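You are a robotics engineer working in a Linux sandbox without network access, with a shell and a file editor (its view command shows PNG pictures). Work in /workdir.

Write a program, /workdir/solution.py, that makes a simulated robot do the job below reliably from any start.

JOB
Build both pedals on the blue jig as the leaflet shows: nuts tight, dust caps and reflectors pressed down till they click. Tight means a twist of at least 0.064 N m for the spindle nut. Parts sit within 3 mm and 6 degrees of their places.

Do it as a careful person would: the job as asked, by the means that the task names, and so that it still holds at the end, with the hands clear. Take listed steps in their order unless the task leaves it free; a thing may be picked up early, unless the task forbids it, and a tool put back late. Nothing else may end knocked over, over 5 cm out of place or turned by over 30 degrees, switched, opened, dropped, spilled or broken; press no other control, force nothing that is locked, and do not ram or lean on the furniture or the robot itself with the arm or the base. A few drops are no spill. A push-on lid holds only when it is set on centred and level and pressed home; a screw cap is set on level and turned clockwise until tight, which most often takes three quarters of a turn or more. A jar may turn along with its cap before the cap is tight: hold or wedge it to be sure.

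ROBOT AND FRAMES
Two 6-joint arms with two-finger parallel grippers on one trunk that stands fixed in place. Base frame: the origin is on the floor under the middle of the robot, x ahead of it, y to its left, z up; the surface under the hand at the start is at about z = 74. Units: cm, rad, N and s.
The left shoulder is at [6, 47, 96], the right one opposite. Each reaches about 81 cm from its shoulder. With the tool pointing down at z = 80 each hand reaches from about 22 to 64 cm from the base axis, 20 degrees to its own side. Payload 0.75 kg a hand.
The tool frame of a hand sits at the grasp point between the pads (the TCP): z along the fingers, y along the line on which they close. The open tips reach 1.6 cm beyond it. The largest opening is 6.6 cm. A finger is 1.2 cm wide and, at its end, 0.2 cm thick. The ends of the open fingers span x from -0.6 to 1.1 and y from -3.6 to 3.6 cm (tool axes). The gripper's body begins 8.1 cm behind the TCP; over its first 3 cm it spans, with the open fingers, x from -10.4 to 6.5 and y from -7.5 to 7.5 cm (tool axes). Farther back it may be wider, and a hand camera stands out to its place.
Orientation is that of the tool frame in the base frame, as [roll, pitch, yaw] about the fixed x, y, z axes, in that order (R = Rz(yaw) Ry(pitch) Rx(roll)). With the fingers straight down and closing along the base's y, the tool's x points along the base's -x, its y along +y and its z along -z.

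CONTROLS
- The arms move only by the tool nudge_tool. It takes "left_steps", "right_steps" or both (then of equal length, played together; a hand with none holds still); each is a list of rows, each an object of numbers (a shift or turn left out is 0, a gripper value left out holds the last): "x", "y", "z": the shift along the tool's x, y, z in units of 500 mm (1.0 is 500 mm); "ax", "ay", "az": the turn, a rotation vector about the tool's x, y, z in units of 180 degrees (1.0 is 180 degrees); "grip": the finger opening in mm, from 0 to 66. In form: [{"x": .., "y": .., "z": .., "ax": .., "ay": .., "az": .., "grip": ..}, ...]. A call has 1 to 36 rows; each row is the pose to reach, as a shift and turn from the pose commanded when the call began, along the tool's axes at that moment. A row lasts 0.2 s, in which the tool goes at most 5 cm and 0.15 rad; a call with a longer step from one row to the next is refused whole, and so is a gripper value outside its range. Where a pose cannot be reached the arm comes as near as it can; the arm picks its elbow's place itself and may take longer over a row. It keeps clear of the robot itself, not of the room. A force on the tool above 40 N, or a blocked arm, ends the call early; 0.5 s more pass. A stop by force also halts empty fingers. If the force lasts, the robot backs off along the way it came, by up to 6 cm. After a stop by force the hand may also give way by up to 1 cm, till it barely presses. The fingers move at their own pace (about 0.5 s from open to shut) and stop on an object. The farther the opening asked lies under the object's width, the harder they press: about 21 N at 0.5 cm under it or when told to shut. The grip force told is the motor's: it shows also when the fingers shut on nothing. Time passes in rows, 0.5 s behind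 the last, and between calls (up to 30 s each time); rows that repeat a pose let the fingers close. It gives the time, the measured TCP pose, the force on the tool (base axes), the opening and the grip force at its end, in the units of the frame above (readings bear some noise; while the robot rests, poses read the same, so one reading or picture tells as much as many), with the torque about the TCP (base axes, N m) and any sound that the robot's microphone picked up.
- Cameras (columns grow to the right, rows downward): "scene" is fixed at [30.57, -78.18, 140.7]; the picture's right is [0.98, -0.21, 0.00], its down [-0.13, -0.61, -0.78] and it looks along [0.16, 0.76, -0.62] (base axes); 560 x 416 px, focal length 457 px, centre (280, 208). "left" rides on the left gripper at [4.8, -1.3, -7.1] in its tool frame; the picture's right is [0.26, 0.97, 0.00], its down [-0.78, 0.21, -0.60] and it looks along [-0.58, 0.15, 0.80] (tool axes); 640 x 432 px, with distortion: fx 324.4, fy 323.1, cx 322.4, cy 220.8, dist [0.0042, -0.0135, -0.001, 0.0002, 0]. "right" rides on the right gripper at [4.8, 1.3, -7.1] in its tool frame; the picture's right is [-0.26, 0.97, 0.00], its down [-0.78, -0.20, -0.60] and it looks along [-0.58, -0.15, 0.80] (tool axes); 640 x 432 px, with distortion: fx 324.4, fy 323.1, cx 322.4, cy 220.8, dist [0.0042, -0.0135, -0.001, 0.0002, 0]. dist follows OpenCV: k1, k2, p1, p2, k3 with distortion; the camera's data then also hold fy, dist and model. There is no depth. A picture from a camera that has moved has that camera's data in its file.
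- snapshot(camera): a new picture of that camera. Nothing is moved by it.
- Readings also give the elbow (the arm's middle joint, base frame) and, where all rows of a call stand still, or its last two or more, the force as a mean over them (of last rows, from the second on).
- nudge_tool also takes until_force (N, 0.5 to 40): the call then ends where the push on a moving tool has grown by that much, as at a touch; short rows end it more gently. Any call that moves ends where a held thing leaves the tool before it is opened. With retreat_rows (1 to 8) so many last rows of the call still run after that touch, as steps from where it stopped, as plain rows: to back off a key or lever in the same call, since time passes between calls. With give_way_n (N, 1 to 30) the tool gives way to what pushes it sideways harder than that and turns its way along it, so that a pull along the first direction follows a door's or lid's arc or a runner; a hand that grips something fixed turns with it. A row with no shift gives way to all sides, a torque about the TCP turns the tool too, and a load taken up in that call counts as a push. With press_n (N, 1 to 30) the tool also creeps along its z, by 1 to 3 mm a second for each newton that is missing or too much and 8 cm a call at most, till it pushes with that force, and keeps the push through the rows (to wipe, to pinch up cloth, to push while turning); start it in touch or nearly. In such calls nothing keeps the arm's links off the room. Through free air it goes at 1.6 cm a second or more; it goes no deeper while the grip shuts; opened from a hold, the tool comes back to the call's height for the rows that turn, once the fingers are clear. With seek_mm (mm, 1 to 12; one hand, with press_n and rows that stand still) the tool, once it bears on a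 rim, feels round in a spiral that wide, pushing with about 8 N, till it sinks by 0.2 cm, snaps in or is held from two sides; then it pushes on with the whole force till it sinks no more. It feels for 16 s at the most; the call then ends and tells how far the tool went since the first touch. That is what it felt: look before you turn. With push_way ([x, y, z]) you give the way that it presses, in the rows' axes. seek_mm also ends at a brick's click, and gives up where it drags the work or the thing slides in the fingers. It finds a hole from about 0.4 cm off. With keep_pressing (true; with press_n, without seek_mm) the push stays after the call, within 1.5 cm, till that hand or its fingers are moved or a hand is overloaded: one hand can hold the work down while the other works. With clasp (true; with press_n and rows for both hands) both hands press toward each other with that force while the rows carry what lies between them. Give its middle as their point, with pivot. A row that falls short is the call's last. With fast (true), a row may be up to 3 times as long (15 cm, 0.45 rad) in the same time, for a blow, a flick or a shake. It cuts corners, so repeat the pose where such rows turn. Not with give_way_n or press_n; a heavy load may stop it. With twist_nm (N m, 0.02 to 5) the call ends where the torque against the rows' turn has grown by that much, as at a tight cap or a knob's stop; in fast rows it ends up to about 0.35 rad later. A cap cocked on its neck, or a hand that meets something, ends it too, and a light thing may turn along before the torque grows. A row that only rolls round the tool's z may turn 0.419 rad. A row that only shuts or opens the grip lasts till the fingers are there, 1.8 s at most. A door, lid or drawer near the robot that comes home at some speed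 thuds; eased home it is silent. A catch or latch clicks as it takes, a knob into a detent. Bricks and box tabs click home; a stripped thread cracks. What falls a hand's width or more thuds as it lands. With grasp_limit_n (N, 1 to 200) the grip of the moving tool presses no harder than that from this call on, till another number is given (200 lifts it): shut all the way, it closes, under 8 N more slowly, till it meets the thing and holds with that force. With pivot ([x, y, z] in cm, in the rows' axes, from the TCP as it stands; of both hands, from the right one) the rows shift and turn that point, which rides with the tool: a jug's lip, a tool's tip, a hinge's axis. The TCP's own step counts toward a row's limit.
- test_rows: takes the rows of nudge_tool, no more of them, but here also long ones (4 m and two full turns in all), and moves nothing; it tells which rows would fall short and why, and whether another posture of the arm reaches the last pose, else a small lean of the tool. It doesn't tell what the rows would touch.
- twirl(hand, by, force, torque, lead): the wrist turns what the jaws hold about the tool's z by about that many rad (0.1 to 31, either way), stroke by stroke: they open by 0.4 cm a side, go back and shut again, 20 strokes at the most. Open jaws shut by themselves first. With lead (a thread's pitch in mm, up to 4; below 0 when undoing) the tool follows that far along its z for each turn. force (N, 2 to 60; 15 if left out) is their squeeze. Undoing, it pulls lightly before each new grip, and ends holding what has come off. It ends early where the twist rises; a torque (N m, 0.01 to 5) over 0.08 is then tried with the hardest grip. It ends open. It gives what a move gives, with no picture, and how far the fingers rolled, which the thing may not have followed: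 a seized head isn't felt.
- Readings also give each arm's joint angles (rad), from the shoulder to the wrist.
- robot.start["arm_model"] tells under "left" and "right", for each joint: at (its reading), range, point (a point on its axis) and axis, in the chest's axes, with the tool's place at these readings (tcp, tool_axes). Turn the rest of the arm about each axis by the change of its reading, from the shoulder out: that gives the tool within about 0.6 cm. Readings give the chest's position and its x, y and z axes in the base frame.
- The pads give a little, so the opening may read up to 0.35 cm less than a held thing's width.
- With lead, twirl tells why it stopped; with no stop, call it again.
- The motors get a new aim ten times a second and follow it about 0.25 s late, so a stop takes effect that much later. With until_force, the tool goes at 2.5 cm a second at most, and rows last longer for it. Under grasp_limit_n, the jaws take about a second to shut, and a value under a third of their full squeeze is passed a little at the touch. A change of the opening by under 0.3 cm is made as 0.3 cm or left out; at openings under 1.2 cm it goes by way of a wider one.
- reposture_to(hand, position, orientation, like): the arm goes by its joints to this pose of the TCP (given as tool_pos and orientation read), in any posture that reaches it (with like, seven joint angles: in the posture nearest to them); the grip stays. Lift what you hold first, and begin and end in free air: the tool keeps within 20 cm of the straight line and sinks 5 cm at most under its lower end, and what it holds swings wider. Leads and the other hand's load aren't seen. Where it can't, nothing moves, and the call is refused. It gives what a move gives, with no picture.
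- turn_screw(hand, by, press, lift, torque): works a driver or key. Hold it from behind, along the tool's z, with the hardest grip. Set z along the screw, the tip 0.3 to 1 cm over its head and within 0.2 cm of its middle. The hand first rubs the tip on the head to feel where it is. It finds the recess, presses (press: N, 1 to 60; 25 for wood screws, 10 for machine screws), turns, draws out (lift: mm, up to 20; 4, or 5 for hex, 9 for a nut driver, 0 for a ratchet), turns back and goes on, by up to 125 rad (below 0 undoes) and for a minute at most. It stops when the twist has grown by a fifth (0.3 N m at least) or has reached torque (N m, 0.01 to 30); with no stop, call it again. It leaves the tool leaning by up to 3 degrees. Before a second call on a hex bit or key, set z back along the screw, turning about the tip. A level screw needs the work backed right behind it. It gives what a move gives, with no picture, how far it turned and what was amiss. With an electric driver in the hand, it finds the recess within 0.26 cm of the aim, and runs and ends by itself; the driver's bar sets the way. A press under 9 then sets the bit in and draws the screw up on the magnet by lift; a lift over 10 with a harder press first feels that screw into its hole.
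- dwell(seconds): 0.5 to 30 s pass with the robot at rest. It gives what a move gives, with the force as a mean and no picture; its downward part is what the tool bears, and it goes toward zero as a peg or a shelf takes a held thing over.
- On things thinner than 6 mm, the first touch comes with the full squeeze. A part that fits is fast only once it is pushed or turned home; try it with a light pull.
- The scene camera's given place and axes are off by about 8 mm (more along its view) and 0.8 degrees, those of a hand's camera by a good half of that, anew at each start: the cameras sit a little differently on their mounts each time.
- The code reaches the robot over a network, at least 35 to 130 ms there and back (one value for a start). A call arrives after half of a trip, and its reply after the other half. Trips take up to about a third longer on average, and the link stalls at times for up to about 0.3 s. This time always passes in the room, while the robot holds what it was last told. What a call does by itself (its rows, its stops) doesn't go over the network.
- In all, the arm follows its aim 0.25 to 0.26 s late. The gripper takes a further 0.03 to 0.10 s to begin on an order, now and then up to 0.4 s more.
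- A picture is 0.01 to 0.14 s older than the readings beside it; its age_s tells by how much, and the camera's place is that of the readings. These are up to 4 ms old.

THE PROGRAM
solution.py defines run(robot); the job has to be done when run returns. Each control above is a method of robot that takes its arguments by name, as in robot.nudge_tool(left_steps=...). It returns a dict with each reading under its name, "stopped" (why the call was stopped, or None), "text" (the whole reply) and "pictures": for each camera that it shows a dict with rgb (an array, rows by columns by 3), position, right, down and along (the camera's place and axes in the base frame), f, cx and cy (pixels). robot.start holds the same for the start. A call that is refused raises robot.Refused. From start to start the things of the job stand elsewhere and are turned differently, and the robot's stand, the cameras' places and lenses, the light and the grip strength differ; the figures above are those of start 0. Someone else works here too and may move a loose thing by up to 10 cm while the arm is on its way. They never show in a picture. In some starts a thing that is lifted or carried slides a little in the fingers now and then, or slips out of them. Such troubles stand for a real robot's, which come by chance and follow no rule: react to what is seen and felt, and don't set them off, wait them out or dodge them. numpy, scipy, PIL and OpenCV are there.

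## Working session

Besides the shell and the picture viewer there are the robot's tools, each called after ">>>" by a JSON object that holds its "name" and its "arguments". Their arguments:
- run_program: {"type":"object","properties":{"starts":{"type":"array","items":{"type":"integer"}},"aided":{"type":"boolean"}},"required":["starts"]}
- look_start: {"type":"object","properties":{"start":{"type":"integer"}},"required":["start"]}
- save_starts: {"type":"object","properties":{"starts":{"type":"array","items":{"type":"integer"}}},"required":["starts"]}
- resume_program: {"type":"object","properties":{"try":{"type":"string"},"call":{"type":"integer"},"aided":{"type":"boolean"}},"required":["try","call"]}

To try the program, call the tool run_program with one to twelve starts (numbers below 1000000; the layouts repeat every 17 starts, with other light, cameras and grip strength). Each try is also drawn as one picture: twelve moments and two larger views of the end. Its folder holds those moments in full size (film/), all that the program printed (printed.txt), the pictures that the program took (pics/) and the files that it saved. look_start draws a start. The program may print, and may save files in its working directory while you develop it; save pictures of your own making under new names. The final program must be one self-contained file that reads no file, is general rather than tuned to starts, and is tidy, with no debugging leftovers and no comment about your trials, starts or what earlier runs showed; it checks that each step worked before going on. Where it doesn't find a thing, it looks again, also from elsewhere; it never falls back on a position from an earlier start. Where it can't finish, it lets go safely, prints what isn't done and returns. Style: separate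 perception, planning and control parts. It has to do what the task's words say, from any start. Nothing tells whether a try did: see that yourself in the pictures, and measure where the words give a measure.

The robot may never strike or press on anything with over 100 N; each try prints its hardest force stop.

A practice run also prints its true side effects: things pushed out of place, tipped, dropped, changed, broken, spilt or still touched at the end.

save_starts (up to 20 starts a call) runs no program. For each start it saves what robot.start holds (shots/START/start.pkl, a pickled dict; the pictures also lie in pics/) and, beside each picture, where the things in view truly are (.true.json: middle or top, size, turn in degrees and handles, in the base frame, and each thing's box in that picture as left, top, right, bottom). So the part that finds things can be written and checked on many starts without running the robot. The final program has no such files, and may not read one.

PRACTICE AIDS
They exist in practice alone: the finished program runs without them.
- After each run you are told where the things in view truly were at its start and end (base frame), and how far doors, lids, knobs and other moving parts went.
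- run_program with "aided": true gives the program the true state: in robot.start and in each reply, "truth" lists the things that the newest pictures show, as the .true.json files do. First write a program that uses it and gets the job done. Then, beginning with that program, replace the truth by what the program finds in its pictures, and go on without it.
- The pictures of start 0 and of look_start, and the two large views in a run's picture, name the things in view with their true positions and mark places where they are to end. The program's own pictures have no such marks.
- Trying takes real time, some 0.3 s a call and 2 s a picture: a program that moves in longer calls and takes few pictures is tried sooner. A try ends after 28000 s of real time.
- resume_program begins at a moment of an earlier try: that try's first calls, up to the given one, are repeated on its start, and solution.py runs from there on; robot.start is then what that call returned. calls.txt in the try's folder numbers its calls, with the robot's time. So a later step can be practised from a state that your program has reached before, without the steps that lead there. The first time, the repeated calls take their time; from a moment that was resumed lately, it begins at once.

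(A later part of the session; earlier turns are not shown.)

```bash
cd /workdir; cat src/p9_skills.py
```

```text
# ======================================================================================
# Control: what one hand does with the parts
# ======================================================================================

THIN = ('seal', 'washer', 'reflector')
GUIDED = 0.5
ASTRAY = 0.55
ON_SHOULDER = 1.05
STROKE = 48 * DEG
NUT_SQUEEZE = 20
ON_NUT = (1.05, 1.55)
ON_FLATS = 1.37
TIGHT = 0.08


class Wrench:
    """How a hand turns a nut. It is always held the same way, so that the twists of its strokes compare;
    those of the free ones are kept. Lift is how much higher than planned it has learned to grip."""

    def __init__(self, hand, axes):
        self.hand, self.axes, self.idle, self.lift = hand, axes, [], 0.0


class Worker:
    """The skills of one arm. Each checks its own result and raises a Mishap where that is wrong."""

    TOUCH, JAMMED, BLOCKED = 3.5, 5.5, 14.0
    SLIPS = (spread([0.015, 0.005, 0.015], [0.15, 0.5, 0.15]), spread([0.15, 0.02, 0.15], [1, 5, 1]),
             spread([0.5, 0.03, 0.5], [2, 14, 2]))
    SHIFTS = (spread([0.02, 0.02, 0], [0, 0, 0.3]), spread([0.3, 0.3, 0.03], [1, 1, 5]))

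    def __init__(self, robot, scene, planner, hand):
        self.scene, self.planner, self.hand, self.arm = scene, planner, hand, Arm(robot, hand)
        self.load, self.load_gap, self.parked, self.partner = None, 0.0, False, None

    # ----- moving and looking

    def _check(self, done):
        if self.load and self.hand.gap < 0.4 * self.load_gap:
            part, self.load = self.load, None
            part.lose()
            raise Mishap(f'the {part.name} has left the fingers')
        if not done:
            raise Mishap(f'the {self.hand.name} arm was stopped')

    def move(self, target, step=2.5, **options):
        self._check(self.arm.move(target, step, **options))

    def travel(self, target, grip=None):
        self.parked = False
        path = self.planner.route(self.hand, target, max(self.hand.gap, grip or 0), self.load)
        self._check(self.arm.follow(path, grip=grip))

    def settle(self, target, point, across=0.08, height=0.08, tries=6):
        """Trims until a point of the tool is where it is at a target pose; a blocked tool eases off instead.
        Gives how far over its aim the point has stayed."""
        for left in range(tries, -1, -1):
            error = apply(target, point) - apply(self.hand.tool.pose, point)
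            if np.linalg.norm(self.hand.force) > self.BLOCKED:
                self.move(self.hand.tool.pose, free=False)
                break
            if not left or np.hypot(*error[:2]) < across and abs(error[2]) < height:
                break
            self._check(self.arm.edge(point, 0.7 * error[:2], -0.7 * error[2] * (abs(error[2]) > height)))
        return -error[2]

    def back_off(self, way):
        """Draws the empty fingers back along themselves."""
        target = backed(self.hand.tool.pose, way)
        if self.hand.reaches(target):
            self.arm.move(target, 1.2)

    def park(self):
        if not self.parked:
            spot = np.array([31, 53 * self.hand.side, 103])
            options = [pose(spot, tool_axes(0.25 * self.hand.side, 0.25) @ rz(roll * DEG)) for roll in range(0, 360, 20)]
            self.travel(min(filter(self.hand.reaches, options),
                            key=lambda tool: abs(self.hand.joints_for(tool)[5] - 0.8 * self.hand.joints[5])))
            self.parked = True

    def look(self, skip=None, spun=None):
        """Takes a picture, and fits to it the load, a body that may have spun, and the fixed things.
        A hand sees its own reflector edge on, so how that has slipped is told by the partner while it watches."""
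        view = self.scene.view(self.hand)
        if self.load:
            self._follow_load(view, self.SLIPS[:1] if self.load.name == 'reflector' else self.SLIPS)
        if spun:
            self.scene.follow_spin(view, spun)
        self.scene.anchor(view, [skip, spun])
        if self.load and not self.partner.parked:
            self._follow_load(self.partner.look(spun=spun), self.SLIPS[1:])
        return view

    def _follow_load(self, view, slips):
        view.track(self.load, slips, pose(apply(self.load.pose, self.load.grasp.point), self.hand.tool.pose[:3, :3]))
        if self.load.name == 'reflector':
            self._square(np.cross(EZ, self.load.grasp.tool[:3, 1]), 0.1 * DEG)

    def watch(self, part):
        """Comes to look at a part in the partner's hand, along the line on which the fingers close on it."""
        across = part.holder.tool.pose[:3, 1] * [1, 1, 0]
        sight = across * np.sign(across @ (part.position - self.hand.shoulder)) - 0.6 * EZ
        with contextlib.suppress(Mishap):
            self.travel(self.planner.vantage(part.position, 30, sight, [self.hand])[1], 6.6)

    # ----- taking and putting down

    def inspect(self, part, grasp):
        """Goes near a part and finds out exactly how it stands."""
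        self.travel(self.planner.grasp_pose(part.pose, grasp, 1), grasp.opening)
        view = self.look(part)
        self.scene.check_loose(view, part)
        if part.parent:
            self._sight(part, view)
        elif not self.scene.spot(part, [view], part.centre, 18):
            raise Mishap(f'the {part.name} is no longer there')

    def _sight(self, part, view):
        """Fits a part that is about to be taken; it is gone if neither its edges nor its colours show.
        A reflector in its holder can only stand as the slot does."""
        slotted = part.name == 'reflector' and part.parent is not None
        support = view.track(part, self.SHIFTS[:1] if slotted else self.SHIFTS, pose(part.centre), 0.4)
        if support < 0.4 and view.count > 12 and (support < 0.15 or view.presence(part) < 0.85):
            part.lose()
            raise Mishap(f'the {part.name} is no longer there')

    def pick(self, part, grasp):
        def target(share=0.0):
            return self.planner.grasp_pose(part.pose, grasp, share)

        pad, planned, before = apply(inverse(grasp.tool), grasp.point), target(), target(0.6)
        self.travel(before, grasp.opening)
        try:
            self._sight(part, self.look(part))
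            self.move(target(0.3), 1.2)
            self._sight(part, self.look(part))
            self.move(raised(target(0.04), 0.25), 0.8)
            self.settle(raised(target(), 0.25), pad, 0.12, 0.2, 3)
            self._sight(part, self.look(part))
            if self.settle(raised(target(), -0.15 * (part.parent is None and part.name in THIN)), pad) > 0.6:
                raise Mishap(f'something keeps the fingers from the {part.name}')
            self.arm.grip(0, 2, grasp_limit_n=GRIP_LIMITS.get(part.name, 200))
            if not max(0.12, grasp.width - 0.36) < self.hand.gap < grasp.width + 0.3:
                self.arm.grip(grasp.opening)
                part.loosen(self.SHIFTS[1], pose(part.centre))
                raise Mishap(f'the fingers missed the {part.name}')
            self._lift(part, grasp)
        except Mishap:
            part.failures.append(planned)
            self.arm.move(before, 1.2)
            raise

    def _lift(self, part, grasp):
        """Lifts a gripped part clear. If it jams in its holder and takes the tray along, both are put back."""
        tray, gripped = part.parent, self.hand.tool.pose
        self._take_up(part, grasp)
        self.move(raised(gripped, LIFT), 0.6)
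        if tray and self.hand.force[2] < -self.JAMMED and self.scene.view(self.hand).match([tray])[0] < 0.6:
            self.move(gripped, 0.4, free=False)
            self._let_go().reset(tray, part.home, self.SHIFTS[0])
            part.state = 'free'
            tray.loosen(SHOVES[0])
            raise Mishap(f'the {part.name} jams in its holder')
        self.look()

    def _take_up(self, part, grasp):
        """From now on the part rides with the tool, centred and squared by the pads."""
        tool, tray = self.hand.tool, part.parent
        part.attach(tool)
        part.local = part.local @ pose(grasp.point, turn(grasp.skew)) @ pose(-grasp.point)
        part.loosen(spread([0.05, 0.15, 0.05], 1.5 + np.linalg.norm(grasp.skew) / DEG / 4), pose(apply(part.pose, grasp.point), tool.pose[:3, :3]))
        local, rows = part.seen_from(tool)
        self.scene.belief.observe((rows[:3] - skew(local[:3, :3] @ grasp.point) @ rows[3:])[1], -apply(local, grasp.point)[1], 0.02)
        part.state, part.holder, part.grasp = 'held', self.hand, grasp
        self.load, self.load_gap = part, self.hand.gap
        self._square(EZ, DEG)
        if tray:
            tray.loosen(spread([0.08, 0.08, 0], [0, 0, 0.3]))

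    def _square(self, way, doubt):
        """Takes in that a direction of the load lies along the pads."""
        local, rows = self.load.seen_from(self.hand.tool)
        way = local[:3, :3] @ way
        self.scene.belief.observe(-(skew(way) @ rows[3:])[1], -way[1], doubt)

    def _let_go(self):
        part, self.load = self.load, None
        self.arm.grip(max(part.grasp.width + 1.0, 1.6))
        part.holder = None
        return part

    def set_down(self, goal):
        """Puts the load on the table."""
        def target(height):
            tool = goal @ inverse(self.load.local)
            return raised(tool, height + max(0, TABLE - apply(tool, PAD)[:, 2].min()))

        self.travel(target(LIFT))
        self.look()
        self.move(target(0.5), 0.6)
        self.settle(target(0.4), self.load.local[:3, 3], 0.3, 0.15, 3)
        for height in (0.0, -0.25, -0.5):
            self.move(target(height), 0.3, free=False)
            if self.hand.force[2] > self.TOUCH:
                break
        self.move(target(0), 0.3, free=False)
        part = self._let_go()
        part.reset(None, goal, self.SHIFTS[1])
        part.state = 'free'
        self.back_off(STAND_OFF)
        if not self.scene.spot(part, [self.look(part)], part.centre, 18):
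            raise Mishap(f'the {part.name} did not stay where it was put')

    def drag(self, part, tool, shift):
        """Rests the shut fingertips on a loose part and draws it along; where it has got to is left to be seen."""
        self.arm.grip(0, grasp_limit_n=200)
        self.travel(raised(tool, 3))
        self.look(part)
        self.move(raised(tool, 0.6), 0.8)
        self.look(part)
        self.settle(raised(tool, 0.4), pad_point(tool[:3, :3], 0.02), 0.15, 0.15, 3)
        part.lose()
        part.failures = [tool]
        for pressed in (raised(tool, -depth) for depth in (0.2, 0.4, 0.6)):
            self.move(pressed, 0.3, free=False)
            if self.hand.force[2] > self.JAMMED:
                break
        self._check(self.arm.follow(straight(self.hand, pressed, shifted(pressed, shift), 0.5), free=False))
        part.local = shifted(part.local, shift)
        self.move(shifted(tool, shift + 3 * EZ), 0.8)

    # ----- fitting

    def _offset(self, place):
        """How far the load lies beside the way into its place, and the height of its foot there. What counts is
        the point that meets the rim or, once the place guides the load, the point that the fingers hold."""
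        local = inverse(place.base.pose) @ self.load.pose
        depth = place.fit.entry - local[2, 3]
        along = self.load.grasp.point[2] if depth > GUIDED else max(depth, 0)
        beside = (apply(local, along * EZ) - place.local(0)[:3, 3]) * [1, 1, 0]
        return place.base.pose[:3, :3] @ beside, local[2, 3]

    def _feel(self, place, rise=0.0):
        """The offset as a picture shows it while the load may be moving the pedal, and how far that is lifted."""
        place.pedal.rock(0 if place.kind == 'spindle' else 1.2, rise)
        self.look(spun=place.pedal.body)
        found = *self._offset(place), place.pedal.sway.local[2, 3]
        place.pedal.rock(0)
        return found

    def _caught(self, place, target):
        """Whether the nut has caught its thread: lifted a little, it then takes the spindle along."""
        for aim in (0.35, 0.55, 0.75):
            self.move(target(place.fit.entry + aim), 0.6, free=False)
            if self._offset(place)[1] > place.fit.entry + 0.25:
                break
        _, height, rise = self._feel(place, 0.3)
        return rise > max(0.2, height - place.fit.entry + 0.25)

    def _sink(self, place, target, aim):
        """Lowers the load until it is deep enough to let go, or bears on something."""
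        fit, stride = place.fit, 0.9
        while aim > fit.release - 0.8:
            aim = max(aim - stride, fit.release) if aim > fit.release else aim - 0.25
            self.move(target(aim), 0.3 if stride < 1 else 0.4, free=False, rest=0)
            height = self._offset(place)[1]
            if height < fit.release + 0.15 or (self.hand.force[2] > self.TOUCH and height - aim > 0.25) or height - aim > 1:
                return
            stride = 0.3 if height - aim > 0.25 or height > fit.entry - 0.3 else 1.2

    def find_flats(self, goal):
        """Looks at the shoulder of the held spindle in several lights, while it hangs upright over its goal."""
        views = []
        for angle in (-25 * DEG, 25 * DEG, 0):
            tool = raised(goal @ pose(axes=rz(angle)) @ inverse(self.load.local), 4.5)
            if not angle or self.hand.reaches(tool) and self.planner.room(self.hand, tool, self.hand.gap)[0] > 1.5:
                self.travel(tool)
                views.append(self.look())
        with self.scene.recalling():
            self.scene.find_flats(self.load, views)

    def _twists(self, place, start, span):
        """Turns about the socket, in small steps from a start to either side, for which there is room and reach."""
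        pivot, tool, steps = place.pose(0), self.hand.tool.pose, []
        for way in (1, -1):
            for angle in way * np.arange(3, span + 1, 3) * DEG:
                turned = pivot @ pose(axes=rz(angle)) @ inverse(pivot) @ tool
                if not self.hand.reaches(turned) or self.planner.room(self.hand, turned, self.hand.gap)[0] < 0.8:
                    break
                steps.append(start + angle)
            steps += steps[-2::-1] if way > 0 else []
        return steps + [start]

    def insert(self, place, goal):
        """Lowers the load into its place. Where it meets a rim it is lifted off, moved over and lowered again.
        The tool keeps the load upright until that is guided; from then on the load may pivot in the pads.
        A spindle that bears on its shoulder is twisted until it sinks. A reflector that has slid off
        its rim is lifted straight up and stays in the hand, for a new start."""
        def target(height):
            upright, held = place.pose(height, yaw + twist), self.load.grasp.point
            axes = (upright @ inverse(self.load.local if hold is None else hold))[:3, :3]
            return pose(apply(upright, held) + lead - axes @ apply(self.load.local, held), axes)

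        fit, yaw, clicks = place.fit, place.yaw_of(goal), self.arm.clicks
        hold, lead, twist = None, np.zeros(3), 0.0
        self.travel(target(fit.entry + 1.6))
        if place.end and not self.partner.load:
            self.partner.watch(self.load)
        self.look(spun=place.pedal.body)
        height = fit.entry
        self.move(target(height + 0.9), 0.6)
        self.look()
        for hop in range(18):
            self.move(target(height + 0.4), 0.6, free=False, rest=0)
            if hop == 0:
                lead -= 0.7 * self._feel(place)[0]
            before = self.load.local if hold is None else hold
            self._sink(place, target, height + 0.4)
            beside, height, _ = self._feel(place)
            if place.end and np.linalg.norm(beside) > ASTRAY:
                return self.move(raised(self.hand.tool.pose, fit.entry + 1.6 - height), 0.6, free=False)
            deep = height < fit.deep + 0.025 * hop * (place.kind in SNAPS)
            inside = place.kind in SNAPS and self.arm.clicks > clicks or deep and np.linalg.norm(beside) < fit.snug * (1 + hop / 8)
            if self._caught(place, target) if place.kind == 'nut' and not (inside and hop > 8) else inside:
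                break
            lead = np.clip(lead - 0.5 * beside, -0.6, 0.6)
            hold = before if height < fit.entry - GUIDED else None
            if place.kind == 'spindle' and height < ON_SHOULDER:
                for twist in self._twists(place, twist, 33 if hop % 4 == 3 else 9):
                    self.move(target(height - 0.6), 0.6, free=False, rest=0)
                    if self._offset(place)[1] < height - 0.3:
                        height -= 0.6
                        break
        else:
            self.move(target(fit.entry + 1.6), 0.6, free=False)
            raise Mishap(f'the {place.kind} does not go in')
        hold = before
        self.move(target(height), 0.3, free=False)
        self._leave(place, yaw, clicks)

    def _leave(self, place, yaw, clicks):
        """Lets go of the load and sees that it has come to rest in its place."""
        part = self._let_go()
        place.clicked = place.kind in SNAPS and self.arm.clicks > clicks
        place.take(yaw)
        place.pedal.seat.loosen(spread([0.02, 0.02, 0], [0.1, 0.1, 0]))
        for way in (3.5, 3.0):
            self.back_off(way)
            if self.scene.confirms(self.look(part, place.pedal.body), part):
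                return
        part.lose()
        raise Mishap(f'the {part.name} is not in its place')

    # ----- working on what is built

    def press(self, part, pedal, axes):
        """Presses a part's top with shut fingertips, ever harder, and tells whether it clicked.
        The push aims at the socket, so that it doesn't rock the spindle, and begins only in firm touch."""
        def target(height):
            return pad_pose(part.top + height * EZ, axes, 0.02)

        def on_top():
            beside = apply(self.hand.tool.pose, tip) - apply(target(0), tip)
            return beside[2] > -0.35 and np.hypot(*beside[:2]) < 0.6

        tip, clicks = pad_point(axes, 0.02), self.arm.clicks
        self.travel(target(2))
        self.arm.grip(0, grasp_limit_n=200)
        self.look(spun=pedal.body)
        self.move(target(0.6), 0.6)
        self.look(spun=pedal.body)
        self.settle(target(0.35), tip, 0.08, 0.15, 4)
        for depth in np.arange(0.1, 0.5, 0.05):
            self.settle(target(-depth), tip, tries=1)
            if self.hand.force[2] > self.TOUCH + 1 and apply(self.hand.tool.pose, tip)[2] < apply(target(0.25), tip)[2]:
                break
        touch, way = self.hand.tool.pose, unit(pedal.seat.position - apply(target(0), tip))
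        for force in range(16, SNAPS[part.name].force + 1, 8):
            if self.arm.clicks > clicks or not (
                    on_top() and self.arm.push(touch, tip, way, [*np.linspace(5, force, 1 + force // 5), force, force, force / 2, 4])):
                break
        slid = self.arm.clicks == clicks and not on_top()
        self.move(target(2), 0.8)
        if slid:
            part.failures.append(target(0))
            raise Mishap(f'the fingertips slid off the {part.name}')
        return self.arm.clicks > clicks

    def sweep(self, body, by, end, axes):
        """Pushes the body round on its spindle by an angle."""
        def target(angle):
            return push_pose(body.pose, angle, np.sign(by), end, axes)

        start = -RUN_UP * np.sign(by)
        self.travel(raised(target(start), 3))
        self.arm.grip(0, grasp_limit_n=200)
        before = body.local
        self.look(spun=body)
        by -= turn_vector(body.local[:3, :3] @ before[:3, :3].T)[2]
        self.move(target(start), 0.8)
        self.settle(target(start), FINGER_TIP * EZ, 0.3, 0.15, 3)
        angles = np.linspace(start, by, 2 + int(abs(by - start) / (4 * DEG)))
        last = target(by + start / 3)
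        self._check(self.arm.follow([self.hand.joints_for(target(angle)) for angle in angles[1:]], free=False))
        body.local = body.local @ pose(axes=rz(by))
        self.move(raised(last, 3), 0.8)
        self.look(spun=body)

    def centre_washer(self, pedal, axes):
        """Pinches a washer to the middle. The fingertips have to pass just over the barrel's rim,
        so they go higher after meeting the barrel, and lower after missing it."""
        def target(height):
            return pad_pose(apply(pedal.sway.pose, height * EZ), axes, 0.08)

        height = NUT_HOME - 0.1
        self.travel(backed(target(height), 4), 3.2)
        self.look(spun=pedal.body)
        self.move(backed(target(height), 1.5), 1.2)
        self.look(spun=pedal.body)
        self.move(target(height), 0.8)
        for _ in range(8):
            self.settle(target(height), pad_point(axes, 0.08), 0.15, 0.05, 4)
            self.arm.grip(0, 3, grasp_limit_n=NUT_SQUEEZE)
            height += 0.06 if self.hand.gap > 2 * WASHER_RADIUS + 0.1 else -0.06
            self.arm.grip(3.2)
        self.back_off(4)

    def _twist(self, idle):
        """How much harder than in idle strokes the fingers twist; a high reading is repeated, as one alone is noisy."""
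        if len(idle) < 5:
            return 0.0
        readings = [self.hand.torque[2] - np.median(idle)]
        while len(readings) < 5 and np.mean(readings) > TIGHT / 2:
            self.arm.wait()
            readings.append(self.hand.torque[2] - np.median(idle))
        return np.mean(readings)

    def _stroke(self, target, step, idle):
        """Grips the nut and turns it on in steps, small ones once it resists; tells whether it got tight."""
        done, turned = self.arm.grip(0, grasp_limit_n=NUT_SQUEEZE), 0.0
        while ON_NUT[0] < self.hand.gap < ON_NUT[1]:
            self._check(done)
            twist = self._twist(idle)
            resists = twist > TIGHT / 2
            if twist < TIGHT and turned >= STROKE + 12 * DEG * resists:
                idle += [] if resists else [self.hand.torque[2]]
                break
            ahead = turned + 6 * DEG if resists else min(turned + step, STROKE)
            angles = np.linspace(turned, ahead, 2 + int((ahead - turned) / (8.1 * DEG)))[1:]
            done = self.arm.follow([self.hand.joints_for(raised(target(angle), -0.15)) for angle in angles], free=False, rest=0)
            if twist >= TIGHT and turned > 0:
                return True
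            turned = ahead
        return False

    def screw(self, nut, pedal, wrench, strokes):
        """Runs the nut down by some strokes and tells whether it got tight. Fingers that have slid off the nut
        draw back before they open, and grip lower if that goes on. They grip higher while their gap is that of
        the washer, and don't turn at all at a wider one, since that would squeeze the washer out."""
        def target(turned):
            middle = max(nut.local[2, 3] + 0.3, NUT_HOME + 0.5) + wrench.lift
            return pad_pose(apply(pedal.sway.pose, middle * EZ), rz(-turned) @ wrench.axes, 0.4)

        wide, missed = 0, 0
        for stroke in range(strokes):
            if stroke == 0 or missed:
                self.travel(backed(target(0), 4), 2.3)
                self.look(spun=pedal.body)
                self.move(backed(target(0), 1.5), 1.2)
            if stroke % 4 == 0 or missed:
                nut.loosen(spread([0, 0, 0.03 + 0.1 * missed], [0, 0, 15]))
                view = self.look(spun=pedal.body)
                if missed > 2 and not self.scene.confirms(view, nut):
                    nut.lose()
                    raise Mishap('the nut has come off')
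            self.move(target(0), 2.9)
            self.settle(target(0), pad_point(wrench.axes, 0.4), 0.15, 0.1, 4)
            near = nut.local[2, 3] < NUT_HOME + 0.14
            try:
                tight, gap = self._stroke(target, STROKE / 4 if near else STROKE, wrench.idle), self.hand.gap
            finally:
                if self.hand.gap < ON_NUT[0]:
                    self.back_off(3)
                self.arm.grip(2.3)
            if tight:
                return True
            wide, missed = (wide + 1) * (gap > ON_FLATS), (missed + 1) * (gap < ON_NUT[0])
            wrench.lift = np.clip(wrench.lift + 0.05 * (wide > 3) + 0.08 * (gap > ON_NUT[1]) - 0.06 * (missed > 1), -0.3, 0.2)
            if gap > ON_NUT[1]:
                raise Mishap('the fingers have gripped under the nut')
            if not missed:
                closing = (inverse(pedal.sway.pose) @ self.hand.tool.pose)[:2, 1]
                nut.local = pose(max(nut.local[2, 3] - NUT_PITCH / 6, NUT_HOME) * EZ, rz(math.atan2(*closing[::-1])))
        return False
```

```bash
cd /workdir; cat src/pa_job.py
```

```text
# ======================================================================================
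# The job
# ======================================================================================

class Job:
    """Takes the leaflet's steps in their order, each on both pedals."""

    STEPS = ('spindle', 'seal', 'inner bearing', 'body', 'outer bearing', 'washer', 'nut', 'cap', 'reflector')
    LOOKOUTS = ((42, 45), (41, 24), (40, 4), (61, 4), (62, 25), (62, 46))
    IN_LINE = math.pi / 2

    def __init__(self, robot):
        self.robot, self.scene = robot, Scene(robot)
        self.planner = Planner(self.scene)
        self.workers = {hand: Worker(robot, self.scene, self.planner, hand) for hand in self.scene.hands}
        for hand, worker in self.workers.items():
            worker.partner = self.workers[self.scene.other(hand)]
        self.places, self.crooked, self.sights = [], [], 0

    def use(self, hand):
        """The worker of a hand, with the other hand out of its way."""
        self.workers[hand].partner.park()
        return self.workers[hand]

    def attempt(self, action, *arguments):
        """Tries an action until it works, a few times at most; tells whether it did."""
        for _ in range(6):
            try:
                action(*arguments)
                return True
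            except (Mishap, self.robot.Refused) as mishap:
                print(f'Mishap: {mishap}.')
        return False

    # ----- finding things

    def view_of(self, point, distance, sight=-EZ, hands=None, spun=None):
        hand, tool = self.planner.vantage(point, distance, sight, hands)
        worker = self.use(hand)
        worker.travel(tool, None if worker.load else 6.6)
        return worker.look(spun=spun) if self.scene.fixed else self.scene.view(hand)

    def next_sight(self):
        """A line of sight: straight down at first, and then slanting in ever new directions."""
        self.sights += 1
        return -EZ + 0.55 * (self.sights > 1) * rz(2.2 * self.sights) @ EX

    def views_around(self, point, distance, hands=None):
        views = []
        for _ in range(3):
            with contextlib.suppress(Mishap):
                views.append(self.view_of(point, distance, self.next_sight(), hands))
        return views

    def survey(self):
        """Views of the whole table."""
        sight, views = self.next_sight(), []
        for hand, (x, y) in itertools.product(self.scene.hands, self.LOOKOUTS):
            with contextlib.suppress(Mishap):
                views.append(self.view_of(np.array([x, y * hand.side, TABLE]), 32, sight, [hand]))
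        return views

    def explore(self):
        """Finds everything, and gives each pedal the parts on its own side."""
        scene = self.scene
        scene.fixed = []
        views = self.survey()
        with scene.recalling():
            if not scene.lay_out(views):
                raise Mishap('the jig and the trays were not found')
            for part in scene.parts:
                if part.state == 'lost':
                    scene.spot(part, views)
        for part in scene.parts:
            if part.state == 'lost':
                with contextlib.suppress(Mishap):
                    self.find(part)
        for kind in self.STEPS:
            parts = sorted((part for part in scene.parts if part.name == kind), key=lambda part: -part.position[1])
            wanted = itertools.product(scene.pedals.values(), (1, -1) if kind == 'reflector' else (0,))
            self.places += [Place(pedal, kind, part, end) for (pedal, end), part in zip(wanted, parts)]

    def find(self, part):
        """Looks for a lost part on the pedal over which it was last, on the table around there, and then all over the table."""
        last = np.array([*part.centre[:2], TABLE + 2])
        tops = [apply(pedal.body.pose, FRAME_TOP * EZ) for pedal in self.scene.pedals.values() if pedal.body]
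        areas = [(top, 16, 5) for top in tops if np.linalg.norm(part.centre - top) < 6] + [(last, 30, 30)] * int(on_table(last))
        if not (any(self.follow_up(part, self.views_around(point, distance), point, within) for point, distance, within in areas)
                or self.follow_up(part, self.survey(), last, np.inf)):
            part.reset(None, pose(last), spread(0, 0))
            raise Mishap(f'the {part.name} was not found')

    def follow_up(self, part, views, last, within):
        """Looks closely at whatever may be a part in some views, and at its holder; tells whether it was found."""
        with self.scene.recalling():
            leads = Hunt(self.scene, part, views, last, within).leads() if views else []
        if part.tray and np.linalg.norm(((home := part.tray.pose @ part.home)[:3, 3] - last)[:2]) < min(within, 2.5):
            leads.append(home)
        for lead in leads:
            part.reset(None, lead, spread(0, 0))
            part.state = 'free'
            if self.examine(part):
                return True
        return False

    def examine(self, part):
        """Looks closely from three sides how a loose part lies; tells whether it is there at all."""
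        views = self.views_around(part.centre, 14 + 1.5 * part.shape.radius)
        with self.scene.recalling():
            return self.scene.spot(part, views, part.centre, part.shape.radius + 3)

    def sits(self, place):
        """Looks from two sides whether a part that was lost over its place has got into it.
        A spindle has to show in both views, and is still free if it stands on its shoulder."""
        part, last, seat, spindle = place.part, place.part.pose, place.pose(place.fit.seat), place.kind == 'spindle'
        if np.linalg.norm((part.centre - seat[:3, 3])[:2]) > 3:
            return False
        views = []
        for across in (-0.7, 0.7):
            sight = np.array([1.8 if place.fit.lean > 0 else 0.4, across, -1]) - 1.8 * place.outward
            with contextlib.suppress(Mishap):
                views.append(self.view_of(apply(seat, part.shape.middle), 11 + part.shape.radius, sight, spun=place.pedal.body))
        place.take(place.yaw_of(last))
        if place.wrench:
            part.local = place.local(np.clip((inverse(place.base.pose) @ last)[2, 3], NUT_HOME, place.fit.seat), place.yaw_of(last))
        part.loosen(spread([0, 0, 0.6 * spindle], 0))
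        with self.scene.recalling():
            shows = sum(self.scene.confirms(view.recall(self.scene.things), part) for view in views)
        if shows <= spindle:
            part.reset(None, last, spread(0, 0))
            part.lose()
        elif spindle and part.local[2, 3] > place.fit.deep:
            part.attach(None)
            part.state = 'free'
        return part.state != 'lost'

    # ----- the steps

    def build(self, place):
        """Brings a part to its place and does what makes it stay there."""
        part, pedal = place.part, place.pedal
        for _ in range(8):
            if part.state != 'built':
                self.bring(place)
        if part.state != 'built':
            raise Mishap(f'the {part.name} does not get to its place')
        if place.kind == 'body':
            pedal.body = part
            self.turn(pedal, self.IN_LINE, math.pi, 10 * DEG)
        elif place.kind == 'nut':
            self.tighten(place)
        elif place.kind in SNAPS and not place.clicked:
            self.press(place)
        place.done = True

    def leg(self, place, detour=None):
        """The next leg of a part's way. If there is none, a held part is set down,
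        and a loose one is sought anew, since it may have been seen wrongly."""
        leg = self.planner.plan(place, detour)
        if leg.hand is None:
            if place.part.parent is None:
                place.part.lose()
            self.empty_hands()
            raise Mishap(f'no grasp takes the {place.kind} to its place')
        return leg

    def drag(self, place):
        """Drags a part that lies where the fingers can hardly take it into the open; tells whether it did.
        A cap may roll away, so it is dragged only if no grasp is left."""
        part = place.part
        if part.parent is None and part.centre[2] < TABLE + 3.5:
            cost = self.planner.plan(place).cost
            if cost == np.inf or part.name != 'cap' and (cost > 70 or len(part.failures) > 2):
                with contextlib.suppress(Mishap):
                    self.make_way(self.scene.pedals.values(), math.pi, lambda: self.planner.dragging(part)[0], 40)
                    _, hand, tool, shift = self.planner.dragging(part)
                    self.use(hand).drag(part, tool, shift)
        return part.state == 'lost'

    def fetch(self, place, detour):
        """Finds a part and takes it up; tells whether a hand holds it now."""
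        part = place.part
        for lost in self.scene.parts:
            if lost.state == 'lost' and lost is not part and lost.position.any():
                try:
                    self.find(lost)
                except Mishap:
                    lost.local = pose()
        if part.state == 'free' and part.parent is None and part.failures:
            self.examine(part)
        if part.state == 'lost':
            if self.sits(place):
                return False
            self.find(part)
        if place.end:
            self.make_way([place.pedal], 2 * math.pi, lambda: self.planner.plan(place, False).cost, 2)
        self.make_way(self.scene.pedals.values(), math.pi * (1 + abs(place.end)), lambda: self.planner.plan(place).cost, 30)
        if self.drag(place):
            return False
        leg = self.leg(place, detour)
        self.use(leg.hand).inspect(part, leg.grasp)
        leg = self.leg(place, detour)
        self.use(leg.hand).pick(part, leg.grasp)
        return True

    def bring(self, place, detour=None):
        """Takes a part one leg nearer to its place. One that was loose and doesn't go in
        may have been seen the wrong way up, so it is set down and looked at again."""
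        part = place.part
        from_holder = part.state == 'free' and part.parent is not None
        if part.state != 'held' and not self.fetch(place, detour):
            return
        leg = self.leg(place, detour)
        if leg.final and place.kind == 'spindle' and not from_holder:
            self.use(leg.hand).find_flats(leg.target)
            leg = self.leg(place, detour)
        if not leg.final:
            return self.use(leg.hand).set_down(leg.target)
        try:
            self.use(leg.hand).insert(place, leg.target)
        except Mishap:
            if not from_holder:
                self.empty_hands()
            raise

    def bring_forward(self, place):
        """Moves a loose part to a handier spot, if by its turn the pedals would bar the way to it."""
        earlier = [one for one in self.places[:self.places.index(place)] if not one.done]
        with self.scene.imagining([(one.part, one.base, one.local(one.fit.seat, self.IN_LINE)) for one in earlier]):
            later = self.planner.plan(place).cost
        if later > self.planner.REGRASP and later > self.planner.plan(place, True).cost + 2:
            self.bring(place, True)

    def make_way(self, pedals, span, weigh, bearable):
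        """Turns the body of one of some pedals within a span, if that eases a step whose cost is more than bearable."""
        def cost():
            try:
                return weigh()
            except Mishap:
                return np.inf

        best = (cost(), None, 0)
        for by, pedal in itertools.product(sorted(np.arange(span / 2, -span / 2, -15 * DEG), key=abs)[1:], pedals):
            if pedal.body and best[0] > bearable + abs(by):
                with self.scene.imagining([(pedal.body, pedal.sway, pedal.body.local @ pose(axes=rz(by)))]):
                    best = min(best, (cost() + 1.5 + abs(by), pedal, by), key=lambda option: option[0])
        _, pedal, by = best
        if pedal:
            self.turn(pedal, pedal.yaw + by, 2 * math.pi, 7 * DEG)

    def turn(self, pedal, yaw, period, tolerance):
        """Pushes a body round until it has a yaw; each push goes farther by what the last one that way fell short."""
        short = {1: 0.0, -1: 0.0}
        for _ in range(10):
            before = pedal.yaw
            by = wrap(yaw - before, period)
            if abs(by) < tolerance:
                return
            way = int(np.sign(by))
            by = by / math.ceil(abs(by) / (65 * DEG)) + way * short[way]
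            hand, end, axes = self.planner.sweep(pedal.body, by)
            self.use(hand).sweep(pedal.body, by, end, axes)
            short[way] = np.clip(way * wrap(before + by - pedal.yaw), -4 * DEG, 10 * DEG)
        raise Mishap('the body does not turn as it should')

    def screw(self, place, strokes):
        """Screws a nut on by some strokes and tells whether it is tight."""
        place.wrench = place.wrench or Wrench(*self.planner.fingertips(
            place.part, apply(place.pedal.sway.pose, (NUT_HOME + 0.6) * EZ), 0.3, 2.3, (0, -STROKE / 2, -STROKE))[1:])
        worker = self.use(place.wrench.hand)
        try:
            return worker.screw(place.part, place.pedal, place.wrench, strokes)
        finally:
            worker.back_off(4)

    def centre_washer(self, pedal, nut):
        """Sees that the washer has not been knocked aside while the nut was set on.
        The finger on the side where it sticks out goes a little lower than the other."""
        def washer_offset():
            view = self.view_of(pedal.body.centre, 20, spun=pedal.body)
            return view.washer_offset(apply(pedal.sway.pose, NUT_HOME * EZ), nut)

        if np.linalg.norm(offset := washer_offset()) > 0.16:
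            along = math.atan2(offset[1], offset[0]) + math.pi / 2
            _, hand, axes = self.planner.fingertips(nut, apply(pedal.sway.pose, NUT_HOME * EZ), 0.02, 3.2,
                                                    costs=lambda azimuth: (wrap(azimuth - along, math.pi) / 0.2) ** 2)
            self.use(hand).centre_washer(pedal, turn(2.5 * DEG * np.cross(EZ, unit(offset))) @ axes)
            if np.linalg.norm(washer_offset()) > 0.16:
                raise Mishap('the washer is off centre')

    def tighten(self, place):
        """Screws a nut on by a turn, centres the washer while that is still loose, and screws the nut tight."""
        if not place.wrench:
            self.screw(place, 6)
        self.attempt(self.centre_washer, place.pedal, place.part)
        if not self.screw(place, 70):
            raise Mishap('the nut does not get tight')
        with contextlib.suppress(Mishap):
            self.view_of(place.pedal.body.centre, 20, hands=[place.wrench.hand], spun=place.pedal.body)

    def press(self, place):
        """Presses a cap or a reflector home. One that stays silent may be home already, or not there at all."""
        part, pedal = place.part, place.pedal
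        if place.end:
            self.make_way([pedal], 2 * math.pi, lambda: self.planner.pressing(place)[0], 4)
        _, hand, axes = self.planner.pressing(place)
        try:
            place.clicked = any(self.use(hand).press(part, pedal, axes) for _ in range(2))
        except Mishap:
            self.is_home(place)
            raise
        place.clicked = place.clicked or self.is_home(place)
        if not place.clicked:
            raise Mishap(f'the {part.name} does not click')
        place.take(place.yaw_of(part.pose))

    def is_home(self, place):
        """Looks from the side whether a part is as deep as it goes; one that doesn't show there is lost."""
        part = place.part
        part.loosen(spread([0, 0, 0.25], 0))
        view = self.view_of(part.top - EZ, 13, 1.8 * EX - EZ - 1.3 * place.outward, spun=place.pedal.body)
        if not self.scene.confirms(view, part):
            part.lose()
        return part.state == 'built' and part.local[2, 3] < SNAPS[place.kind].home + 0.12

    def straighten(self, pedal):
        """Sees that a body is in line with the jig."""
        self.view_of(pedal.body.centre, 20, spun=pedal.body)
        self.turn(pedal, self.IN_LINE, math.pi, 2.5 * DEG)

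    def work(self):
        for worker in self.workers.values():
            self.attempt(worker.park)
        if not self.places and not self.attempt(self.explore):
            return
        for place in self.places:
            if place.kind in ('body', 'cap') and place.part.state == 'free' and not self.places[0].done:
                self.attempt(self.bring_forward, place)
                self.attempt(self.empty_hands)
        for k, place in enumerate(self.places):
            if not place.done and all(one.done or one.end for one in self.places[:k] if one.pedal is place.pedal):
                self.attempt(self.build, place)
                self.attempt(self.empty_hands)
        self.crooked = [pedal for pedal in self.scene.pedals.values() if pedal.body and not self.attempt(self.straighten, pedal)]

    def empty_hands(self):
        for worker in self.workers.values():
            if worker.load:
                self.use(worker.hand).set_down(self.planner.parking(worker.load))

    def finish(self):
        """Lets go, takes the hands clear and tells what is not done."""
        self.attempt(self.empty_hands)
        for worker in self.workers.values():
            self.attempt(worker.park)
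        undone = [str(place) for place in self.places if not place.done] if self.places else ['the whole job']
        undone += ['bringing a body in line with the jig'] * len(self.crooked)
        print('Not done: ' + ', '.join(undone) + '.' if undone else 'Both pedals are built.')


def run(robot):
    job = Job(robot)
    try:
        job.work()
    finally:
        job.finish()
```

```bash
cd /workdir; grep -n "class Pedal" -A40 src/p6_scene.py; grep -n "def confirms" -A22 src/p6_scene.py; grep -n "def washer_offset" -A32 src/p4_view.py; grep -n "def shifted" -A6 src/p0_head.py; cat dev/rec.py | head -120
```

```text
243:class Pedal:
244-    """One socket of the jig. A spindle rocks in it under a push, so all that is built rides on a frame that may sway."""
245-
246-    def __init__(self, jig, side):
247-        self.side, self.body = side, None
248-        self.seat = Frame(jig.belief, jig, pose((0, side * SOCKET_Y, SOCKET_FLOOR)), spread(0.03, [0.4, 0.4, 0]))
249-        self.sway = Frame(jig.belief, self.seat, pose(), spread(0, 0))
250-
251-    def rock(self, degrees, rise=0.0):
252-        """Expects the spindle upright and seated, give or take an angle and a height."""
253-        self.sway.reset(self.seat, pose(), spread([degrees / 60, degrees / 60, degrees / 30 + rise], [degrees, degrees, 0]))
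254-
255-    @property
256-    def yaw(self):
257-        """The body's turn against the jig's own axes; in line with the jig it is a quarter turn."""
258-        return math.atan2(self.body.local[1, 0], self.body.local[0, 0])
259-
260-
261-class Scene:
262-    """The hands, the fixed things and the parts, as far as they are known."""
263-
264-    def __init__(self, robot):
265-        self.robot, self.belief = robot, Belief()
266-        self.hands = [Hand(self.belief, name, robot.start) for name in ('left', 'right')]
267-        self.jig = Thing(self.belief, 'jig', jig_shape(), None, pose(), spread(0, 0))
268-        self.leaflet = Thing(self.belief, 'leaflet', leaflet_shape(), None, pose(), spread(0, 0))
269-        self.trays = {side: Thing(self.belief, 'tray', tray_shape(side), None, pose(), spread(0, 0)) for side in (1, -1)}
270-        self.kits = {side: [Part(self.belief, name.strip(' 12')) for name in (*TRAY_PLACES, 'body', 'cap')] for side in (1, -1)}
271-        self.parts = self.kits[1] + self.kits[-1]
272-        self.pedals = {side: Pedal(self.jig, side) for side in (1, -1)}
273-        self.fixed = []
274-
275-    @property
276-    def floor(self):
277-        """The height over which only known things stand."""
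278-        return TABLE if self.fixed else TABLE + 16
279-
280-    @property
281-    def things(self):
282-        return self.fixed + [part for part in self.parts if part.state != 'lost']
283-
412:    def confirms(view, part):
413-        """Whether a view shows a part where it is thought to be, by its edges and its colours.
414-        The collar under a seal has the same edges and mirrors dark things, so a seal has to show more clearly."""
415-        return view.fit([part]) * view.presence(part) > (0.6 if part.name == 'seal' else 0.22)
416-
417-    def follow_spin(self, view, body):
418-        """Fits a body that may have turned on its spindle. If it has turned far, the green in the view tells how far."""
419-        def overlap(by):
420-            covered = (view.silhouette(body.shape.solids, body.pose @ pose(axes=rz(by))) > 0) & clear
421-            return 2 * np.sum(covered & view.coloured('green')) - np.sum(covered)
422-
423-        if view.track(body, SPINS, body.pose, 0.55) < 0.55:
424-            before, clear = body.local, view.free.copy()
425-            for other in self.things:
426-                if other.name == 'body' and other is not body:
427-                    clear &= view.silhouette(other.shape.solids, other.pose) == 0
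428-            body.local = before @ pose(axes=rz(max(np.arange(-90, 90, 5) * DEG, key=overlap)))
429-            if view.track(body, SPINS[1:], body.pose, 0.55) < 0.55:
430-                body.local = before
431-
432-    def check_loose(self, view, skip):
433-        """Gives up the places of loose parts that should show in a view and don't: they have been moved."""
434-        for part in self.parts:
65:def shifted(frame, shift):
66-    return pose(frame[:3, 3] + shift, frame[:3, :3])
67-
68-
69-def skew(v):
70-    return np.array([[0, -v[2], v[1]], [v[2], 0, -v[0]], [-v[1], v[0], 0]])
71-


# ---- development only ----
import pickle, time, sys, types, os, traceback
np.set_printoptions(suppress=True, precision=2, linewidth=200)
LOG = open('log.txt', 'a', buffering=1)
import builtins
def say(*a): builtins.print('#%d' % REC.count, *a, file=LOG)
def print(*a):
    say('PRINT', *a)
    if not a[0].startswith('Mishap'): builtins.print(str(a[0])[-300:] if 'Not done' not in a[0] else a[0][:90])
class Recorder:
    def __init__(s, robot, first=0): s.r, s.start, s.Refused, s.count, s.clock, s.calls = robot, robot.start, robot.Refused, first, 0, open('calls.pkl', 'wb')
    def __getattr__(s, name):
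        if name.startswith('__'): raise AttributeError(name)
        def call(**kw):
            out = getattr(s.r, name)(**kw); s.count += 1; s.clock = out.get('clock', s.clock); s.last = out
            slim = dict(out, pictures={k: {a: b for a, b in p.items() if a != 'rgb'} for k, p in out.get('pictures', {}).items()}); slim.pop('text', None)
            pickle.dump((s.count, name, kw, slim), s.calls); s.calls.flush()
            if out.get('stopped'): say('STOP', out['stopped'])
            for k in out:
                if 'hear' in k or 'reach' in k: say(k, out[k])
            return out
        return call
class _P(pickle.Pickler):
    def persistent_id(s, o):
        if isinstance(o, Recorder): return 'robot'
        if isinstance(o, type) and globals().get(o.__name__) is o and o.__name__ not in ('ConvexHull', 'Rotation'): return 'class ' + o.__name__
        for k, v in SHAPES.items():
            if o is v: return 'shape ' + k
def checkpoint(job):
    os.makedirs('ck', exist_ok=True)
    with open('ck/%d.pkl' % REC.count, 'wb') as f: _P(f).dump(job)
def restore(path, robot):
    class U(pickle.Unpickler):
        def persistent_load(s, k): return robot if k == 'robot' else globals()[k[6:]] if k.startswith('class') else SHAPES[k[6:]]
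    job = U(open(path, 'rb')).load()
    for p in job.places: p.fit = FITS[p.kind]
    for h, w in job.workers.items(): w.partner = job.workers[job.scene.other(h)]
    return job
def draw(view):
    os.makedirs('v', exist_ok=True); zero = view.belief.zero()
    cv2.imwrite('v/%d.jpg' % view.number, view.rgb[..., ::-1], [cv2.IMWRITE_JPEG_QUALITY, 96])
    pts = [view._motion(o, zero)[0] for o in view.outlines([t for t in view.things if t.name != 'tray' or 1], zero, 4.0)]
    np.save('v/%d.npy' % view.number, np.vstack(pts).astype(np.float32) if pts else np.zeros((0, 2)))
def safely(f, *a, **k):
    try: f(*a, **k)
    except (Halt, Mishap): raise
    except Exception as e: say('HOOK ERROR', repr(e)[:150])
def hook(cls, name, before=None, after=None):
    inner = cls.__dict__[name]; static = isinstance(inner, staticmethod); inner = getattr(cls, name)
    def f(*a, **k):
        if before: safely(before, *a, **k)
        r = inner(*a, **k)
        if after: safely(after, r, *a, **k)
        return r
    setattr(cls, name, staticmethod(f) if static else f)
def att(T): return 'az %.0f lean %.0f at %s' % (math.atan2(T[1, 2], T[0, 2]) / DEG, math.atan2(-T[2, 0], -T[2, 2]) / DEG, T[:3, 3].round(1))
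def where(p): return '%s %s %s tilt %.0f yaw %.0f' % (p.name, getattr(p, 'state', 'FIXED'), apply(p.pose, p.shape.middle).round(1), angle_between(p.axis, EZ) / DEG, math.atan2(p.pose[1, 0], p.pose[0, 0]) / DEG)
def watched(r, w, part):
    cam = w.hand.camera.pose; across = part.holder.tool.pose[:3, 1]; ray = unit(part.position - cam[:3, 3])
    body = np.vstack(w.planner._points(part.holder, part.holder.tool.pose, .4, None)[0]) - cam[:3, 3]
    clear = np.linalg.norm(np.cross(body, ray), axis=1)[body @ ray < np.linalg.norm(part.position - cam[:3, 3])]
    say('WATCH', w.hand.name, 'parked' if w.parked else '', 'off %.0f' % (math.acos(abs(unit(ray * [1, 1, 0]) @ across)) / DEG), 'elev %.0f' % (math.asin(-ray[2]) / DEG), 'apart %.1f' % w.planner.apart(w.hand, w.hand.tool.pose), 'clear %.1f' % clear.min(initial=99), att(w.hand.tool.pose))
def instrument():
    hook(Worker, 'watch', after=watched)
    def numbered(r, scene, hand): r.number = REC.count; r.notes = []
    hook(Scene, 'view', after=numbered)
    hook(View, 'fit', after=lambda r, v, things, *a: hasattr(v, 'notes') and v.count and v.notes.append('%s %.2f/%d' % (things[0].name[:5], r, v.count)))
    hook(View, 'track', after=lambda r, v, t, *a: say('  track %s %.2f/%d' % (t.name, r, v.count), (t.local[:3, 3], turn_vector(t.local[:3, :3]) / DEG) if t.parent and t.state == 'held' else where(t)) or (getattr(t, 'state', 0) != 'held' and draw(v)))
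    hook(Worker, 'look', after=lambda v, w, *a, **k: (say('  look', w.hand.name, *v.notes), draw(v)))
    hook(Scene, 'spot', after=lambda r, s, p, views, *a: (say('spot', r, where(p), [(v.number, v.notes[-1]) for v in views[-3:] if v.notes]), [draw(v.recall(s.things)) for v in views]))
    hook(Scene, 'find_flats', before=lambda p, views: say('flats', [int(2 * np.argmin(v.recall().shading_errors(p, np.arange(-90, 90, 2) * DEG)) - 90) for v in views]))
    hook(HandView, 'washer_offset', after=lambda r, *a: say('washer', r[:2]))
    hook(Scene, 'confirms', after=lambda r, v, p: say('confirms', r, p.name, v.notes[-1:], 'presence %.2f' % v.presence(p)))
    hook(Planner, 'pressing', after=lambda r, *a: say('  pressing %.1f' % r[0], r[1].name, att(pose(axes=r[2]))))
    hook(Hunt, 'leads', after=lambda r, h, *a: say('leads', [apply(T, h.shape.middle).round(1) for T in r]))
    hook(Job, 'leg', after=lambda l, s, place, detour=None: l.hand is None or say('plan %.1f' % l.cost, l.hand.name, 'final' if l.final else 'REST', 'pt', l.grasp.point, 'skew %.0f way %s' % (np.linalg.norm(l.grasp.skew) / DEG, l.grasp.ways[0]), att(place.part.pose @ l.grasp.tool), '->', att(l.target @ l.grasp.tool)))
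    hook(Worker, '_feel', after=lambda r, w, place, *a: say(' feel', r[0][:2] * 10, 'h %.2f up %.2f' % r[1:], 'F', w.hand.force))
    hook(Worker, '_sink', after=lambda r, w, place, *a: say(' sunk to %.2f' % w._offset(place)[1], 'F', w.hand.force))
    hook(Worker, 'settle', after=lambda r, w, T, pt, *a, **k: say('  settled', (apply(w.hand.tool.pose, pt) - apply(T, pt)) * 10, 'F', w.hand.force))
    hook(Arm, 'grip', after=lambda r, a, o, *x, **k: say('  grip', o, 'gap', a.hand.gap, 'N', a.hand.squeeze, 'Fz', a.hand.force[2], 'tz', a.hand.torque[2]))
    hook(Arm, 'push', after=lambda r, a, T, pt, way, fs: say(' push', max(fs), r, (apply(a.hand.tool.pose, pt) - apply(T, pt)) * 10, 'F', a.hand.force, 'gap', a.hand.gap))
    hook(Worker, '_twist', after=lambda r, w, idle: say('  twist %.3f' % r, 'gap', w.hand.gap, 'Fz', w.hand.force[2], 'z %.2f' % w.hand.latest[2, 3]))
    hook(Worker, '_stroke', after=lambda r, w, t, step, idle: say(' stroke', 'tight' if r else 'free' if w.hand.gap > 1.05 else 'lost', 'from %.0f' % (step / DEG), 'n', len(idle)))
    hook(Job, 'bring_forward', before=lambda j, place: say('== FORWARD', place))
    for n in ('inspect', 'pick', 'insert', 'set_down', 'press', 'sweep', 'screw', 'centre_washer'): hook(Worker, n, before=lambda w, *a, n=n: say(n.upper(), w.hand.name))
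    hook(Worker, 'sweep', after=lambda r, w, body, by, *a: say('swept by %.0f' % (by / DEG), where(body)))
    hook(Worker, 'drag', before=lambda w, p, T, s: say('DRAG', w.hand.name, where(p), att(T), 'by', s), after=lambda r, w, *a: say('dragged F', w.hand.force))
    hook(Job, 'find', before=lambda j, p, *a: say('FIND', where(p)))
    hook(Job, 'build', before=lambda j, place: (say('== BUILD', place, 't=%.0f cpu=%.0f' % (REC.clock, time.process_time())), checkpoint(j)))
    hook(Job, 'explore', after=lambda r, j: (say('jig', j.scene.jig.position, 'leaflet', j.scene.leaflet.position), checkpoint(j)))
    def mishap(s, *a): Exception.__init__(s, *a); say('MISHAP', *a)
    Mishap.__init__ = mishap
class Halt(Exception): pass
def jump(job, call):
    """the checkpoint is older than the moment resumed: take up the arms as they are"""
    REC.count = call
    for w in job.workers.values():
        w.hand.read(REC.start); w.arm._take_up_command(); w.parked = False
def run(robot):
    global REC
    REC = Recorder(robot); instrument(); path = globals().get('RESUME')
    if path: REC.count = int(os.path.basename(path)[:-4])
    job = restore(path, REC) if path else Job(REC)
    if 'prepare' in globals(): prepare(job)
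    try: job.work()
    except Halt: pass
    except Exception: say(traceback.format_exc()); print(traceback.format_exc()[-600:])
    say('END t=%.0f cpu=%.0f' % (REC.clock, time.process_time())); checkpoint(job); job.finish()
```

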